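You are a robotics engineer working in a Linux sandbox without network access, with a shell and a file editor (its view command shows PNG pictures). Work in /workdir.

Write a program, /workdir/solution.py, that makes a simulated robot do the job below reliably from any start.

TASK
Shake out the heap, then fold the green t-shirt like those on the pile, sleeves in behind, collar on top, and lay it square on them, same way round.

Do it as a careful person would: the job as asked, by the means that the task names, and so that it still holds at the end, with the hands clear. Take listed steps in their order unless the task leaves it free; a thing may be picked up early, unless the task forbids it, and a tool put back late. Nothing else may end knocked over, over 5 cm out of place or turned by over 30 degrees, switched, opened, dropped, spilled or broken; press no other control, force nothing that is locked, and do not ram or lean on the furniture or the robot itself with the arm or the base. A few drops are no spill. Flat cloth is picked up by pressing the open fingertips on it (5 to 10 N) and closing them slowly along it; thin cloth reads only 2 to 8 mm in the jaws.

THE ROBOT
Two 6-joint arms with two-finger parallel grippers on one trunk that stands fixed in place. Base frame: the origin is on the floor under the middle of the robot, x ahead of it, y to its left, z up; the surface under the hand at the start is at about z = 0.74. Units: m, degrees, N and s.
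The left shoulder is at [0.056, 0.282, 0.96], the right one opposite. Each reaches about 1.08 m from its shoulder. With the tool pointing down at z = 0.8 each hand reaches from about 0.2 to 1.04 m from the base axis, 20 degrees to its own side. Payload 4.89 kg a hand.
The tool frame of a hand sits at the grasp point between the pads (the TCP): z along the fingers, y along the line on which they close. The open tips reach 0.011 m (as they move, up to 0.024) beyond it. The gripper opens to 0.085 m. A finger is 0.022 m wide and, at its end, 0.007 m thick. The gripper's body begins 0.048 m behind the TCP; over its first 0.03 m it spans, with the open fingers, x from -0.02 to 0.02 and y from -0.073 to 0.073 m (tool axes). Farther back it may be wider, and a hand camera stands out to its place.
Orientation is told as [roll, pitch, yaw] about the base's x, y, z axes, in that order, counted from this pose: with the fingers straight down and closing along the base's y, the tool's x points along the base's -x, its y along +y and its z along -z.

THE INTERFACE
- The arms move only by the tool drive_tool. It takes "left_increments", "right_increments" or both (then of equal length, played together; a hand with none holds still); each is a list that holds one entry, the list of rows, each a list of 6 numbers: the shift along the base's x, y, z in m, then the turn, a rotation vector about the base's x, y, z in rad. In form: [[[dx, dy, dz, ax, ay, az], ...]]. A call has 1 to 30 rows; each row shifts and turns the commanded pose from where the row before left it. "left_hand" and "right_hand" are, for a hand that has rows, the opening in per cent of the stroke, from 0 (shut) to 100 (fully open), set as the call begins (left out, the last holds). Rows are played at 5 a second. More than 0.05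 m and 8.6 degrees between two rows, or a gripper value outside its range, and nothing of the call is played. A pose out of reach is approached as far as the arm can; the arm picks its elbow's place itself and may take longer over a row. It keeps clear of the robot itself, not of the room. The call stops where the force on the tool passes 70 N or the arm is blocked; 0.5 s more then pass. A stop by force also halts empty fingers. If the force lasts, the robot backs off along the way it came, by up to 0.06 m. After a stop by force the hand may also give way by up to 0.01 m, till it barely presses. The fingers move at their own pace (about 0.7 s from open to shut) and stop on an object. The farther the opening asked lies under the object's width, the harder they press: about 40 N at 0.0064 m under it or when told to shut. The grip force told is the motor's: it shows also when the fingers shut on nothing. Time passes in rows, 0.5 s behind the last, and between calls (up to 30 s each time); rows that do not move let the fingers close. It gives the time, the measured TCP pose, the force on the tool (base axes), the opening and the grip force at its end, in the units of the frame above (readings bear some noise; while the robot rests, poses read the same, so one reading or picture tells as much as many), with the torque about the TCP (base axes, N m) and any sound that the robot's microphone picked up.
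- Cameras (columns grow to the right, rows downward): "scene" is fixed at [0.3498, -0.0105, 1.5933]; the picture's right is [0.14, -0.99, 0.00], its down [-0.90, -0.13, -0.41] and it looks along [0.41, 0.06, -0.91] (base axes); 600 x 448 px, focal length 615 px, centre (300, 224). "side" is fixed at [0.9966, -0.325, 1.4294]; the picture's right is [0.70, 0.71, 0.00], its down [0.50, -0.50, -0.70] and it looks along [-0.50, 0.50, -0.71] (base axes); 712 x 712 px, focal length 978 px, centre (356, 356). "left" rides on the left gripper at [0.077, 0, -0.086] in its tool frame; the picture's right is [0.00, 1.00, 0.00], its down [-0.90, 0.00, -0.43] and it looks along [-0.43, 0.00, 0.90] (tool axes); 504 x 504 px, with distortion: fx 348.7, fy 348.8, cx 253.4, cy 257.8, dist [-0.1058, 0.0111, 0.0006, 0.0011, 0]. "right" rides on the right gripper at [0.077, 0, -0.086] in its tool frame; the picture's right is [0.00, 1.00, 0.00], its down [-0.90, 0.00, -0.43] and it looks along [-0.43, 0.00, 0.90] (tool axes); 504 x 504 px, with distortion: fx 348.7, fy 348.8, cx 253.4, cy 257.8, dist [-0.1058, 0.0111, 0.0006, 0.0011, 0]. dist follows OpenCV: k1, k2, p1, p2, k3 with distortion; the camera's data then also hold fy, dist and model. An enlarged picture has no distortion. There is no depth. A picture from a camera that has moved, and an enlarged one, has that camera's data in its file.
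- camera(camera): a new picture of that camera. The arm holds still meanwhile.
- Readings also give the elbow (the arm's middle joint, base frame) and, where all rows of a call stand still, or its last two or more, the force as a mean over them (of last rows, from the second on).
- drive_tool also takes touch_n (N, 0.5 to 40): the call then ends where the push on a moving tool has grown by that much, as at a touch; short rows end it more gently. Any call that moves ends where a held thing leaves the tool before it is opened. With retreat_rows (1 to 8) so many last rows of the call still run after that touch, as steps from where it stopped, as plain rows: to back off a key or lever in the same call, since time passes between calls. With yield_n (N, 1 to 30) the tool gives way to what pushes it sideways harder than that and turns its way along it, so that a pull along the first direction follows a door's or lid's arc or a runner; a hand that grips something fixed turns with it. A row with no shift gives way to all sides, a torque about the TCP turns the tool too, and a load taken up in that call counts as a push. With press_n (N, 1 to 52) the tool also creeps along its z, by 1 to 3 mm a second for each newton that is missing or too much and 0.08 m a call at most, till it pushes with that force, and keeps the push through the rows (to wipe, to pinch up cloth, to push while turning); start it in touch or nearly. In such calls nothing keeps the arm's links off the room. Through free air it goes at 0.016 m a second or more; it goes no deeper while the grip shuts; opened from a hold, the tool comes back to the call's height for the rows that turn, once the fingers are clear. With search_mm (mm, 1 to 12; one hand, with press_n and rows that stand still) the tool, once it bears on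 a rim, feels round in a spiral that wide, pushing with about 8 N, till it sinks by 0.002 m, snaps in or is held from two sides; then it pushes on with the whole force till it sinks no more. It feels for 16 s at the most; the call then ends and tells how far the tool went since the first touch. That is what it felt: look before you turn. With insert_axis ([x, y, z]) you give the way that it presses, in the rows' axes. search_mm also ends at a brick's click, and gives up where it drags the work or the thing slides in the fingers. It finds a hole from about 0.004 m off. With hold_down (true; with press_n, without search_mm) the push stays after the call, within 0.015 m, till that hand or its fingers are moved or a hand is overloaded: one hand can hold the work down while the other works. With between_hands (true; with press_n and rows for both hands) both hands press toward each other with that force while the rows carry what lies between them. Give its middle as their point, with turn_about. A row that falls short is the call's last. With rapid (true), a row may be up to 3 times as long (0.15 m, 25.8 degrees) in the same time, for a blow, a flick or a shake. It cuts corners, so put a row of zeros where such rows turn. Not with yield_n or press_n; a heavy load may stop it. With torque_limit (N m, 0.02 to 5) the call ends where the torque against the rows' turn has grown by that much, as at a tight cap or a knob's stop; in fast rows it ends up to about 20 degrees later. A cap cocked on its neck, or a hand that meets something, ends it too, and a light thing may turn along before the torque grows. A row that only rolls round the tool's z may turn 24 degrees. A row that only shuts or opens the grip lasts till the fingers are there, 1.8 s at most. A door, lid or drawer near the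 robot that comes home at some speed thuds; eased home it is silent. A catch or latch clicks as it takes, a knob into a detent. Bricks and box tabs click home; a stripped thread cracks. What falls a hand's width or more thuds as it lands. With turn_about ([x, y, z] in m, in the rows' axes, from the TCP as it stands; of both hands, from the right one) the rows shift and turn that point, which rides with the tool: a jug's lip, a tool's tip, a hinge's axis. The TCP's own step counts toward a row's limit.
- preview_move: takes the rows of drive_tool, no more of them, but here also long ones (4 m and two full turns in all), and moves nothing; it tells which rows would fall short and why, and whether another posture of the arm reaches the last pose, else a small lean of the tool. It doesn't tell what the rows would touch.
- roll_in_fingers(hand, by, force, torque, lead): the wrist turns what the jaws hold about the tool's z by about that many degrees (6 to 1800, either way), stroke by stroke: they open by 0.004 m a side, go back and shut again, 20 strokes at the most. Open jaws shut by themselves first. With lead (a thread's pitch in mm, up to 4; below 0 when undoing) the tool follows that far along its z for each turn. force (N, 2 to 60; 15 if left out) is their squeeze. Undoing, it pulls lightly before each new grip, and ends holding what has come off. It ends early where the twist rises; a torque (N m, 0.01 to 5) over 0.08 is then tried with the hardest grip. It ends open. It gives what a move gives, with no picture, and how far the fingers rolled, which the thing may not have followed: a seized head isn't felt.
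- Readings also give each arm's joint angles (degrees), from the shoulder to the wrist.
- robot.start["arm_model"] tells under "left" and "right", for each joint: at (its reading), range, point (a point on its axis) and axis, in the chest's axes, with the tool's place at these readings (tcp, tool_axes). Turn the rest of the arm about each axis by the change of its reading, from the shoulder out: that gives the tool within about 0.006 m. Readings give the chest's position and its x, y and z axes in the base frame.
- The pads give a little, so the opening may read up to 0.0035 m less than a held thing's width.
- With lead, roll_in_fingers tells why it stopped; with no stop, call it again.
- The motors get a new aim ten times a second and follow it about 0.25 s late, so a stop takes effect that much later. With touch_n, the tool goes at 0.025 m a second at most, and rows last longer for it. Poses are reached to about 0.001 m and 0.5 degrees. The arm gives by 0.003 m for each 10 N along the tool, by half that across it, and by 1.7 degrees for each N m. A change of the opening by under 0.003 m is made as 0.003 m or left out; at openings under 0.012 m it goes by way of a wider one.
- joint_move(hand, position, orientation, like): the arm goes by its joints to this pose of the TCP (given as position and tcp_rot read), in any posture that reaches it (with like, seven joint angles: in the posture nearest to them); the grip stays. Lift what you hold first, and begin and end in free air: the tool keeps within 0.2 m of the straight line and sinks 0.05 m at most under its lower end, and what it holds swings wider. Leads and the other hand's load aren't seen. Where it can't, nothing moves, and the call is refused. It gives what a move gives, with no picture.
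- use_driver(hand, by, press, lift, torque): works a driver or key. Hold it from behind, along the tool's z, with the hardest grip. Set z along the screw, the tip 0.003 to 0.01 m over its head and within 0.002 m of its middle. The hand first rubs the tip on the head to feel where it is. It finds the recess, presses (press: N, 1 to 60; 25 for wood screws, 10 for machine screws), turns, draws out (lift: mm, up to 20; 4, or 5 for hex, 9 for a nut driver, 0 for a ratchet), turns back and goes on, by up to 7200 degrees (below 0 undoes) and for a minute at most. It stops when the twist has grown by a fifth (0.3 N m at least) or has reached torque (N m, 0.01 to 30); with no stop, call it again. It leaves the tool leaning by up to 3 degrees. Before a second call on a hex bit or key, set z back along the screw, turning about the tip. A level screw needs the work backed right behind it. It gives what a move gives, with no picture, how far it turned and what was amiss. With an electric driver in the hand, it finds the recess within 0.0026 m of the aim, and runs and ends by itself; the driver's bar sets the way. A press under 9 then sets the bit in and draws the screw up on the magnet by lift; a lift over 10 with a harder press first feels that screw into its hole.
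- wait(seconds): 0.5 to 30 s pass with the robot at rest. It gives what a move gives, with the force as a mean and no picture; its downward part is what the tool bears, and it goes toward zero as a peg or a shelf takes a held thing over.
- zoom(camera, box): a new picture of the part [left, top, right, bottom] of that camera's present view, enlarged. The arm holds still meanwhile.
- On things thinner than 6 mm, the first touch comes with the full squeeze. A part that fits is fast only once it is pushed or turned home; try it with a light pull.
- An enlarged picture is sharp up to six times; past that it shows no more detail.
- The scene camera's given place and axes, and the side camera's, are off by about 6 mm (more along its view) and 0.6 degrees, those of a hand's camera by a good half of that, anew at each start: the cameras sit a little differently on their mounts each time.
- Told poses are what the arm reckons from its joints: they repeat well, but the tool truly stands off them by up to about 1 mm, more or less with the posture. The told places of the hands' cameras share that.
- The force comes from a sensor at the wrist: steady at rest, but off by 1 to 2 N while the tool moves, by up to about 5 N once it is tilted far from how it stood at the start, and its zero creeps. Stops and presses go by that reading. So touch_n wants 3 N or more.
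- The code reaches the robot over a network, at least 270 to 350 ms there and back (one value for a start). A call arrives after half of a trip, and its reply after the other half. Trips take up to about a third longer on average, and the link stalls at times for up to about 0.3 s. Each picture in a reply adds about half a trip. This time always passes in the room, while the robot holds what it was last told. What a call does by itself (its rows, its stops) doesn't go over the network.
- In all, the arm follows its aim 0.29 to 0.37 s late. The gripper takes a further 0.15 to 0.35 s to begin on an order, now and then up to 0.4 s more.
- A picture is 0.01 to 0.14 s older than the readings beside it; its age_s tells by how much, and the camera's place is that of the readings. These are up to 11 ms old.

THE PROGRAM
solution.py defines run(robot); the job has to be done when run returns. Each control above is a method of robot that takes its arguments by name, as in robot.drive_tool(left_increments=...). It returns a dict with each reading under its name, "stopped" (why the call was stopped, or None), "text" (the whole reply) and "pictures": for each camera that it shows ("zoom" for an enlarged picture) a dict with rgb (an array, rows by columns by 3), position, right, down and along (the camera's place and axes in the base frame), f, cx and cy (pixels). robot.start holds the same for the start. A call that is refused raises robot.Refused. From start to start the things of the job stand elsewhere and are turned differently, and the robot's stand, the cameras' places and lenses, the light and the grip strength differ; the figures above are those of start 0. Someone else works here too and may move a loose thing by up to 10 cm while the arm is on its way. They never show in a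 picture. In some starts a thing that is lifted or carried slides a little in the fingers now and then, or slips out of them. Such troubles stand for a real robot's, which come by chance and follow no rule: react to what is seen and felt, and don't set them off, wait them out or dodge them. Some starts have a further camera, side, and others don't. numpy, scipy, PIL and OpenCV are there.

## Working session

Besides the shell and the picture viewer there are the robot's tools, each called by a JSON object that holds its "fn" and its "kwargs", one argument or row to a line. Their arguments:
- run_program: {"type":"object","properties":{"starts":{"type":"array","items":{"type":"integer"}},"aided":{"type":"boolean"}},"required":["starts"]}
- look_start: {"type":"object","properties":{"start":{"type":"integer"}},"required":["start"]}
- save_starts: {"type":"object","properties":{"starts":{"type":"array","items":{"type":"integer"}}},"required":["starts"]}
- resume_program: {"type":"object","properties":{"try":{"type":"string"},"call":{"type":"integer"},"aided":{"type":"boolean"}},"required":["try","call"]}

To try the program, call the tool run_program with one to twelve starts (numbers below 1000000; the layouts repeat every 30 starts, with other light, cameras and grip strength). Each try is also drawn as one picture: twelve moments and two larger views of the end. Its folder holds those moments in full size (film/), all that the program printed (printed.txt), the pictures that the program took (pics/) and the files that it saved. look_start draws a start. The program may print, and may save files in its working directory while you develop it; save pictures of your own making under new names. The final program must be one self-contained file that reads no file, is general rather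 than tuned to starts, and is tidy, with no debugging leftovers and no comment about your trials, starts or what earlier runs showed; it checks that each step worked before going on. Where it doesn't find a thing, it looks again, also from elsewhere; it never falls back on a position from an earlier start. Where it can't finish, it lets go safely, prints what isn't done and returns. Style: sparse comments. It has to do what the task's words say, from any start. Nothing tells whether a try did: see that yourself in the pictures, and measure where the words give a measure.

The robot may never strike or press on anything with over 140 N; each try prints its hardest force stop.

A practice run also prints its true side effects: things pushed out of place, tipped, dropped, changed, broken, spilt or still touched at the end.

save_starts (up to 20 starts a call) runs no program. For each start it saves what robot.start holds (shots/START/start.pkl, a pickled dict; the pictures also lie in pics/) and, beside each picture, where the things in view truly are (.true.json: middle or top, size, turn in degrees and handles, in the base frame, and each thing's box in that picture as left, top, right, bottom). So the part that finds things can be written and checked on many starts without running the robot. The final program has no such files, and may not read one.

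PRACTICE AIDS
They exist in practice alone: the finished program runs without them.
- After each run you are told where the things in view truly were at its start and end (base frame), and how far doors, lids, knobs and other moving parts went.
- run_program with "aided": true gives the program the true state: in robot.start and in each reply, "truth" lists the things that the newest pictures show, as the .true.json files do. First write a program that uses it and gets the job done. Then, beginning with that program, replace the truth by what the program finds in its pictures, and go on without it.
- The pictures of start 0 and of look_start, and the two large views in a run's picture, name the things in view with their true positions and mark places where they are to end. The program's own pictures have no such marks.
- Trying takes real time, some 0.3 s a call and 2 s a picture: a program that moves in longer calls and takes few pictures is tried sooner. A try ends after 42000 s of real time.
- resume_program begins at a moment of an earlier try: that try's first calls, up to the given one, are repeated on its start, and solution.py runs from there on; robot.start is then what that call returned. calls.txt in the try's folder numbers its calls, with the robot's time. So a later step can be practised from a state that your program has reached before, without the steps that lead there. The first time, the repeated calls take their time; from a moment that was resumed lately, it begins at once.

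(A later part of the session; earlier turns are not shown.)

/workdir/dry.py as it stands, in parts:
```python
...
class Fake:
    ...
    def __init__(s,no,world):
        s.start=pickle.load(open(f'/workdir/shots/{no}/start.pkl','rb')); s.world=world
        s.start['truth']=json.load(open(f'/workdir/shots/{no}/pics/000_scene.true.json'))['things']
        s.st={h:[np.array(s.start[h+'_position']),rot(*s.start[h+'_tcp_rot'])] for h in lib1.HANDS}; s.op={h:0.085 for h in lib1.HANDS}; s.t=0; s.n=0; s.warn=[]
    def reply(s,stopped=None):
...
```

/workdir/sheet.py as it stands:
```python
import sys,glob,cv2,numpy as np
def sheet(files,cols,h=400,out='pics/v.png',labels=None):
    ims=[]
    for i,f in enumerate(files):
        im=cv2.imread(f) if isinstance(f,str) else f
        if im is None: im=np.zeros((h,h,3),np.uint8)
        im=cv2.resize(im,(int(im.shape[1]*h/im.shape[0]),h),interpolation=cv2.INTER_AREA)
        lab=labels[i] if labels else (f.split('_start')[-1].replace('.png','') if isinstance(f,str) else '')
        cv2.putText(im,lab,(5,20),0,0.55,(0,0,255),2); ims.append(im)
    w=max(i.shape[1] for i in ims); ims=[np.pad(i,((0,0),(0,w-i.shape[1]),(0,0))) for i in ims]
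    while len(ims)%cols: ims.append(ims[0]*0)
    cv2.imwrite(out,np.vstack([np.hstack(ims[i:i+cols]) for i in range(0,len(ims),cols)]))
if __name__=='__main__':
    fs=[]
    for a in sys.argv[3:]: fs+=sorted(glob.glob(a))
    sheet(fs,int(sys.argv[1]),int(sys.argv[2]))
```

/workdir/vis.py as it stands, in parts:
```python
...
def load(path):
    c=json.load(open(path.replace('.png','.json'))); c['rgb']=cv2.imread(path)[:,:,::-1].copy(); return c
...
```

```bash
cd /workdir; mkdir -p src; cat > src/a_arm.py <<'E'
"""Shakes out a t-shirt, folds it and lays it on the pile of folded ones."""
import cv2
import numpy as np
from scipy import ndimage as ndi
from scipy.optimize import minimize
from scipy.spatial.transform import Rotation

HANDS = ("left", "right")
SIDE = {"left": 1, "right": -1}
UP = np.array([0.0, 0.0, 1.0])
TOOL_DOWN = np.diag([-1.0, 1.0, -1.0])
TABLE = 0.74
TIP = 0.022


class Trouble(Exception):
    """A step did not work out."""


def unit(v):
    return np.asarray(v, float) / np.linalg.norm(v)


def heading(v):
    return np.degrees(np.arctan2(v[1], v[0]))


def direction(degrees):
    return np.array([np.cos(np.radians(degrees)), np.sin(np.radians(degrees))])


def left_of(v):
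    return np.array([-v[1], v[0]])


def wrap(degrees, period=360):
    return (degrees + period / 2) % period - period / 2


# ---- Arm model and path planning ----
# A pose is (x, y, z, lean x, lean y, yaw): the fingertips' place, the angles by which
# the fingers point toward +x and +y, and the turn about them.

BASES = np.array([[0.06, 0.42, 0.96], [0.06, -0.42, 0.96]])
BALLS = np.array([.015, .027, .027, .035, .027, .043, .043, .043, .045, .045, .045, .045, .045,
                  .045, .045, .042, .042, .042, .042, .058, .058, .058, .053, .053, .053, .053])
STEP = np.array([0.01, 0.01, 0.01, 5.0, 5.0, 5.0])
FREE = np.array([0.7, 0.7, 0.7, 0.3, 0.3, 0.2, 0.0])
HELD = np.array([12.0, 12.0, 12.0, 0.5, 0.5, 0.4, 0.0])
LEVEL = np.array([30.0, 30.0, 30.0, 0.5, 0.5, 1.2, 300.0])
EXACT = np.array([30.0, 30.0, 30.0, 30.0, 30.0, 30.0, 0.0])


def tool_axes(q):
    flat = q.reshape(-1, 6)
    lean = Rotation.from_rotvec(flat[:, [4, 3, 3]] * [1, -1, 0], degrees=True)
    yaw = Rotation.from_rotvec(flat[:, 5:] * UP, degrees=True)
    return ((lean * yaw).as_matrix() @ TOOL_DOWN).reshape(q.shape[:-1] + (3, 3))


def measured_pose(reading, hand):
    turn = Rotation.from_euler("xyz", reading[hand + "_tcp_rot"], degrees=True)
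    fingers = turn.apply(-UP)
    tip = np.array(reading[hand + "_position"]) + TIP * fingers
    sideways = np.hypot(*fingers[:2]) + 1e-9
    lean = fingers[:2] / sideways * np.degrees(np.arctan2(sideways, -fingers[2]))
    yaw = (Rotation.from_rotvec([-lean[1], lean[0], 0], degrees=True) * turn).as_rotvec(degrees=True)[2]
    ahead = arm_heading(hand, tip)
    return np.r_[tip, lean, ahead + wrap(yaw - ahead)]


def arm_heading(hand, point):
    return heading(point[:2] - BASES[HANDS.index(hand), :2]) + 10 * SIDE[hand]


def arm_shape(q):
    """For poses (..., 2, 6): tool axes, stretch of the arms, wrist rolls and balls that cover them."""
    axes = tool_axes(q)
    x, y, z = axes[..., 0], axes[..., 1], axes[..., 2]
    tip = q[..., :3]
    wrist = tip - (0.242 + TIP) * z
    out = wrist - BASES
    sides = np.array([1, -1])
    offset = np.arcsin(np.minimum(1, 0.134 / np.hypot(out[..., 0], out[..., 1])))
    azimuth = np.arctan2(out[..., 1], out[..., 0]) + sides * offset
    normal = np.stack([-np.sin(azimuth), np.cos(azimuth), 0 * azimuth], -1)
    inward = -sides[:, None] * normal
    link = np.cross(z, normal)
    bend = np.linalg.norm(link, axis=-1)
    link /= bend[..., None]
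    roll = np.degrees(np.arctan2((np.cross(x, link) * z).sum(-1), -(x * link).sum(-1)))
    roll = wrap(roll - q[..., 5] + np.degrees(azimuth)) + q[..., 5] - np.degrees(azimuth)
    joint = wrist - 0.1 * link - 0.134 * inward
    stretch = np.linalg.norm(joint - BASES, axis=-1)
    line = (joint - BASES) / stretch[..., None]
    span = np.clip(stretch, 0.1, 0.812)[..., None]
    along = (span ** 2 + 0.425 ** 2 - 0.392 ** 2) / (2 * span)
    upper = along * line + np.sqrt(np.maximum(0, 0.425 ** 2 - along ** 2)) * np.cross(line, normal)
    elbow = BASES + upper
    balls = [tip - 0.02 * z, tip - 0.075 * z + 0.035 * y, tip - 0.075 * z - 0.035 * y,
             tip - 0.118 * z + 0.08 * x, tip - 0.14 * z - 0.05 * x]
    balls += [wrist + k * z for k in (0.135, 0.09, 0.045, -0.02)]
    balls += [wrist - k * link for k in (-0.01, 0.05, 0.11)]
    balls += [joint + k * inward for k in (0.09, 0.04, -0.013)]
    balls += [joint + k * (elbow - joint) for k in (0.17, 0.36, 0.55, 0.74)]
    balls += [elbow + k * inward for k in (0.027, 0.09, 0.147)]
    balls += [BASES + k * upper + 0.138 * inward for k in (0.82, 0.64, 0.46, 0.28)]
    return axes, stretch, roll, bend, np.stack(balls, -2)


def gaps(balls):
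    a, b = balls[..., 0, :, :], balls[..., 1, :, :]
    squares = (a * a).sum(-1)[..., None] + (b * b).sum(-1)[..., None, :] - 2 * a @ b.swapaxes(-1, -2)
    return np.sqrt(np.maximum(squares, 0)) - BALLS - BALLS[:, None]


def faults(q, level):
    """How far poses are from being reachable, clear of the table and clear of each other."""
    axes, stretch, roll, bend, balls = arm_shape(q)
    low = (balls[..., 1:, 2] - BALLS[1:]).min(-1)
    over = np.concatenate([700 * (stretch - 0.79), abs(roll) - 160, 700 * (TABLE + 0.01 - low),
                           30 * (0.4 - bend)], -1)
    crowd = 500 * np.sqrt((np.maximum(0, 0.05 - gaps(balls)) ** 2).sum((-1, -2)))
    return np.concatenate([np.maximum(0, over), crowd[..., None], level * axes[..., 2, 1]], -1)


def relax(wish, weight):
    """The poses (n, 2, 6) nearest to the wished ones that the arms can take; the first one stays."""
    n = len(wish)
    level = weight[..., 6]
    pull = weight[..., :6].reshape(n, 12).copy()
    pull[0] = 1e3
    slope = np.kron(np.diff(np.eye(n), axis=0), np.diag(np.tile([1.0, 1.0, 1.0, 1.2, 1.2, 1.0], 2)))
    spring = np.diag(pull.ravel() ** 2) + slope.T @ slope
    probes = np.vstack([np.zeros(12), 0.02 * np.eye(12)])[:, None]

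    def residual(shift):
        r = faults(wish + shift.reshape(shift.shape[:-1] + (2, 6)) * STEP, level)
        return r * (np.arange(n) > 0)[:, None]

    def cost(shift):
        return shift.ravel() @ spring @ shift.ravel() + (residual(shift) ** 2).sum()

    shift, damping = np.zeros((n, 12)), 1.0
    best = cost(shift)
    for _ in range(40):
        if best < 0.05:
            break
        r = residual(shift + probes)
        jacobian = (r[1:] - r[0]).transpose(1, 2, 0) / 0.02
        matrix, gradient = spring.copy(), spring @ shift.ravel()
        for i, j in enumerate(jacobian):
            block = slice(12 * i, 12 * i + 12)
            matrix[block, block] += j.T @ j
            gradient[block] += j.T @ r[0, i]
        for _ in range(7):
            trial = shift - np.linalg.solve(matrix + damping * np.eye(12 * n), gradient).reshape(n, 12)
            value = cost(trial)
            if value < best:
                break
            damping = 5 * damping + 0.1
        else:
            break
        gain, shift, best, damping = best - value, trial, value, damping / 4
        if gain < 0.004 * best:
            break
    return wish + shift.reshape(n, 2, 6) * STEP


def route(start, legs):
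    """Poses through the legs. A leg maps hands to (pose, weights); "pace" is metres a row."""
    wish, weight, pace = [start], [np.stack([EXACT] * 2)], []
    last = weight[0]
    for leg in legs:
        goal = np.stack([leg[h][0] if h in leg else wish[-1][i] for i, h in enumerate(HANDS)])
        firm = np.stack([leg[h][1] if h in leg else last[i] for i, h in enumerate(HANDS)])
        begin = wish[-1]
        count = max(1, int(np.ceil(abs((goal - begin) / STEP / [8, 8, 8, 4, 4, 6]).max())))
        for k in range(1, count + 1):
            wish.append(begin + (goal - begin) * k / count)
            weight.append(firm if k == count else np.minimum(firm, HELD))
            pace.append(leg.get("pace", 0.048))
        last = firm
    return relax(np.array(wish), np.array(weight)), pace


def rows_along(knots, pace):
    """Poses, one a row, that run along the knots at their pace."""
    axes = tool_axes(knots)
    tcp = knots[..., :3] - TIP * axes[..., 2]
    shift = np.linalg.norm(np.diff(tcp, axis=0), axis=-1).max(1)
    cosine = ((axes[1:] * axes[:-1]).sum((-1, -2)) - 1) / 2
    turn = np.degrees(np.arccos(np.clip(cosine, -1, 1))).max(1)
    pace = np.array(pace)
    limit = np.where(pace > 0.05, 16.0, 8.0)
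    need = np.maximum(shift / pace, turn / limit)
    clock = np.r_[0, np.cumsum(np.where(need < 1e-3, 1, need))]
    times = np.linspace(0, clock[-1], int(np.ceil(clock[-1] - 1e-6)) + 1)
    flat = knots.reshape(len(knots), 12)
    return np.stack([np.interp(times, clock, column) for column in flat.T], -1).reshape(-1, 2, 6)


def pose(point, z, yaw=0.0, lean=(0.0, 0.0)):
    return np.r_[point[:2], z, lean, yaw]
E
cat > t_plan.py <<'E'
exec(open('src/a_arm.py').read())
import pickle,time
s=pickle.load(open('shots/0/start.pkl','rb'))
q=np.stack([measured_pose(s,h) for h in HANDS]); print(q.round(3))
ax,st,roll,bend,b=arm_shape(q); print(st,roll,s['left_joint angles'],s['right_joint angles'],b[:,19],s['left_elbow'],s['right_elbow'])
q2=q.copy(); q2[:,5]=[100,-100]; print(arm_shape(q2)[2]); q2[:,5]=[190,-190]; print(arm_shape(q2)[2])
def rep(name,k):
    ax,st,roll,bend,b=arm_shape(k); g=gaps(b).min((-1,-2))
    print(name,'n',len(k),'stretch',st.max(0).round(3),'gap %.3f'%g.min(),'lean',np.hypot(k[...,3],k[...,4]).max(0).round(),'end',k[-1].round(2).tolist())
def pair(mid,z,w,a,yaw=(0,0),wt=HELD):
    return {h:(pose(np.array(mid)+SIDE[h]*w/2*direction(90+a),z,yaw[i]+a),wt) for i,h in enumerate(HANDS)}
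for xm in (0.66,0.72,0.78):
  for y in (0.0,0.06):
    q0=np.stack([pair([0.7,0.05],1.12,0.46,0)[h][0] for h in HANDS])
    t=time.process_time()
    legs=[pair(np.array([0.7,0.05])+(np.array([xm,y])-[0.7,0.05])*k/4,1.1,0.46-0.01*k,-90*k/4) for k in range(1,5)]+[pair([xm,y+s],z,0.42,-90) for s,z in ((0.01,1.05),(0.12,0.95),(0.24,0.84),(0.32,0.765))]
    k,p=route(q0,legs); rep('lay1 %.2f %.2f t=%.2f'%(xm,y,time.process_time()-t),k)
E
python3 t_plan.py
```

```text
[[ 0.669  0.27   1.022  0.1    0.     0.   ]
 [ 0.693 -0.227  0.914  0.     0.     0.   ]]
[0.60724918 0.58966851] [-1.50118182  5.24744324] [1.5, 17.6, 0.0, 84.0, 101.7, 90.0, 1.6] [5.2, 26.7, 0.0, 87.7, 114.3, 90.0, 5.3] [[ 0.18786159  0.38963991  1.36507244]
 [ 0.24768913 -0.3756486   1.33968374]] [0.1881, 0.41, 1.3649] [0.249, -0.396, 1.34]
[ 258.49881818 -254.75255676]
[ 168.49881818 -164.75255676]
lay1 0.66 0.00 t=0.13 n 15 stretch [0.79  0.737] gap 0.048 lean [31. 44.] end [[0.87, 0.32, 0.77, 9.47, -27.62, -188.26], [0.45, 0.32, 0.76, 1.72, -2.88, -145.38]]
lay1 0.66 0.06 t=0.05 n 14 stretch [0.791 0.789] gap 0.048 lean [67. 78.] end [[0.87, 0.38, 0.77, 4.01, -21.77, -185.33], [0.45, 0.38, 0.76, -5.94, 1.64, -146.18]]
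lay1 0.72 0.00 t=0.08 n 15 stretch [0.791 0.759] gap 0.050 lean [34. 53.] end [[0.93, 0.32, 0.77, 6.16, -23.27, -190.48], [0.51, 0.32, 0.76, -7.04, 4.4, -152.44]]
lay1 0.72 0.06 t=0.06 n 14 stretch [0.79 0.79] gap 0.050 lean [31. 60.] end [[0.93, 0.38, 0.77, 10.05, -18.11, -188.32], [0.51, 0.38, 0.76, -3.3, 6.99, -149.28]]
lay1 0.78 0.00 t=0.13 n 16 stretch [0.793 0.789] gap 0.048 lean [46. 32.] end [[0.99, 0.32, 0.77, 7.18, -29.43, -186.63], [0.57, 0.32, 0.76, -10.85, 8.65, -155.95]]
lay1 0.78 0.06 t=0.10 n 15 stretch [0.793 0.79 ] gap 0.047 lean [40. 48.] end [[0.99, 0.38, 0.77, 8.27, -29.02, -185.55], [0.57, 0.38, 0.76, -7.18, 18.52, -154.07]]
```

```bash
cd /workdir; sed -i 's/np.arctan2((np.cross(x, link) \* z)/np.arctan2((np.cross(link, x) * z)/' src/a_arm.py; python3 t_plan.py
```

```text
[[ 0.669  0.27   1.022  0.1    0.     0.   ]
 [ 0.693 -0.227  0.914  0.     0.     0.   ]]
[0.60724918 0.58966851] [ 1.50118182 -5.24744324] [1.5, 17.6, 0.0, 84.0, 101.7, 90.0, 1.6] [5.2, 26.7, 0.0, 87.7, 114.3, 90.0, 5.3] [[ 0.18786159  0.38963991  1.36507244]
 [ 0.24768913 -0.3756486   1.33968374]] [0.1881, 0.41, 1.3649] [0.249, -0.396, 1.34]
[ 101.50118182 -105.24744324]
[ 191.50118182 -195.24744324]
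lay1 0.66 0.00 t=0.05 n 15 stretch [0.79  0.726] gap 0.050 lean [22.  7.] end [[0.87, 0.32, 0.77, 3.47, -1.48, -90.0], [0.45, 0.32, 0.77, -1.95, 1.82, -90.36]]
lay1 0.66 0.06 t=0.06 n 14 stretch [0.79  0.777] gap 0.050 lean [17.  9.] end [[0.87, 0.38, 0.77, 4.16, -1.31, -90.0], [0.45, 0.38, 0.76, -3.28, 3.03, -90.2]]
lay1 0.72 0.00 t=0.04 n 15 stretch [0.791 0.752] gap 0.048 lean [33.  7.] end [[0.93, 0.32, 0.76, 8.26, -3.31, -90.0], [0.51, 0.32, 0.77, -3.45, 3.95, -90.01]]
lay1 0.72 0.06 t=0.03 n 14 stretch [0.79 0.79] gap 0.050 lean [28.  9.] end [[0.93, 0.38, 0.76, 7.88, -2.62, -90.0], [0.51, 0.38, 0.76, -2.61, 6.56, -90.11]]
lay1 0.78 0.00 t=0.04 n 16 stretch [0.791 0.786] gap 0.050 lean [46. 17.] end [[0.99, 0.32, 0.77, 9.32, -6.53, -90.0], [0.57, 0.32, 0.76, -12.91, 11.22, -90.0]]
lay1 0.78 0.06 t=0.04 n 15 stretch [0.791 0.79 ] gap 0.050 lean [40. 15.] end [[0.99, 0.38, 0.77, 14.91, -3.86, -90.0], [0.57, 0.38, 0.76, -2.59, 15.25, -90.0]]
```

```bash
cd /workdir; python3 - <<'E'
import glob,cv2
from sheet import sheet
fs=[]
for s in (5,12,23):
    for t in ('hang2_side','lay2_left','lay2_side'):
        g=glob.glob(f'runs/006_start{s}/c*_{t}.png'); fs.append(g[0] if g else 'none')
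sheet(fs,3,640)
E
```

```text
(no output)
```

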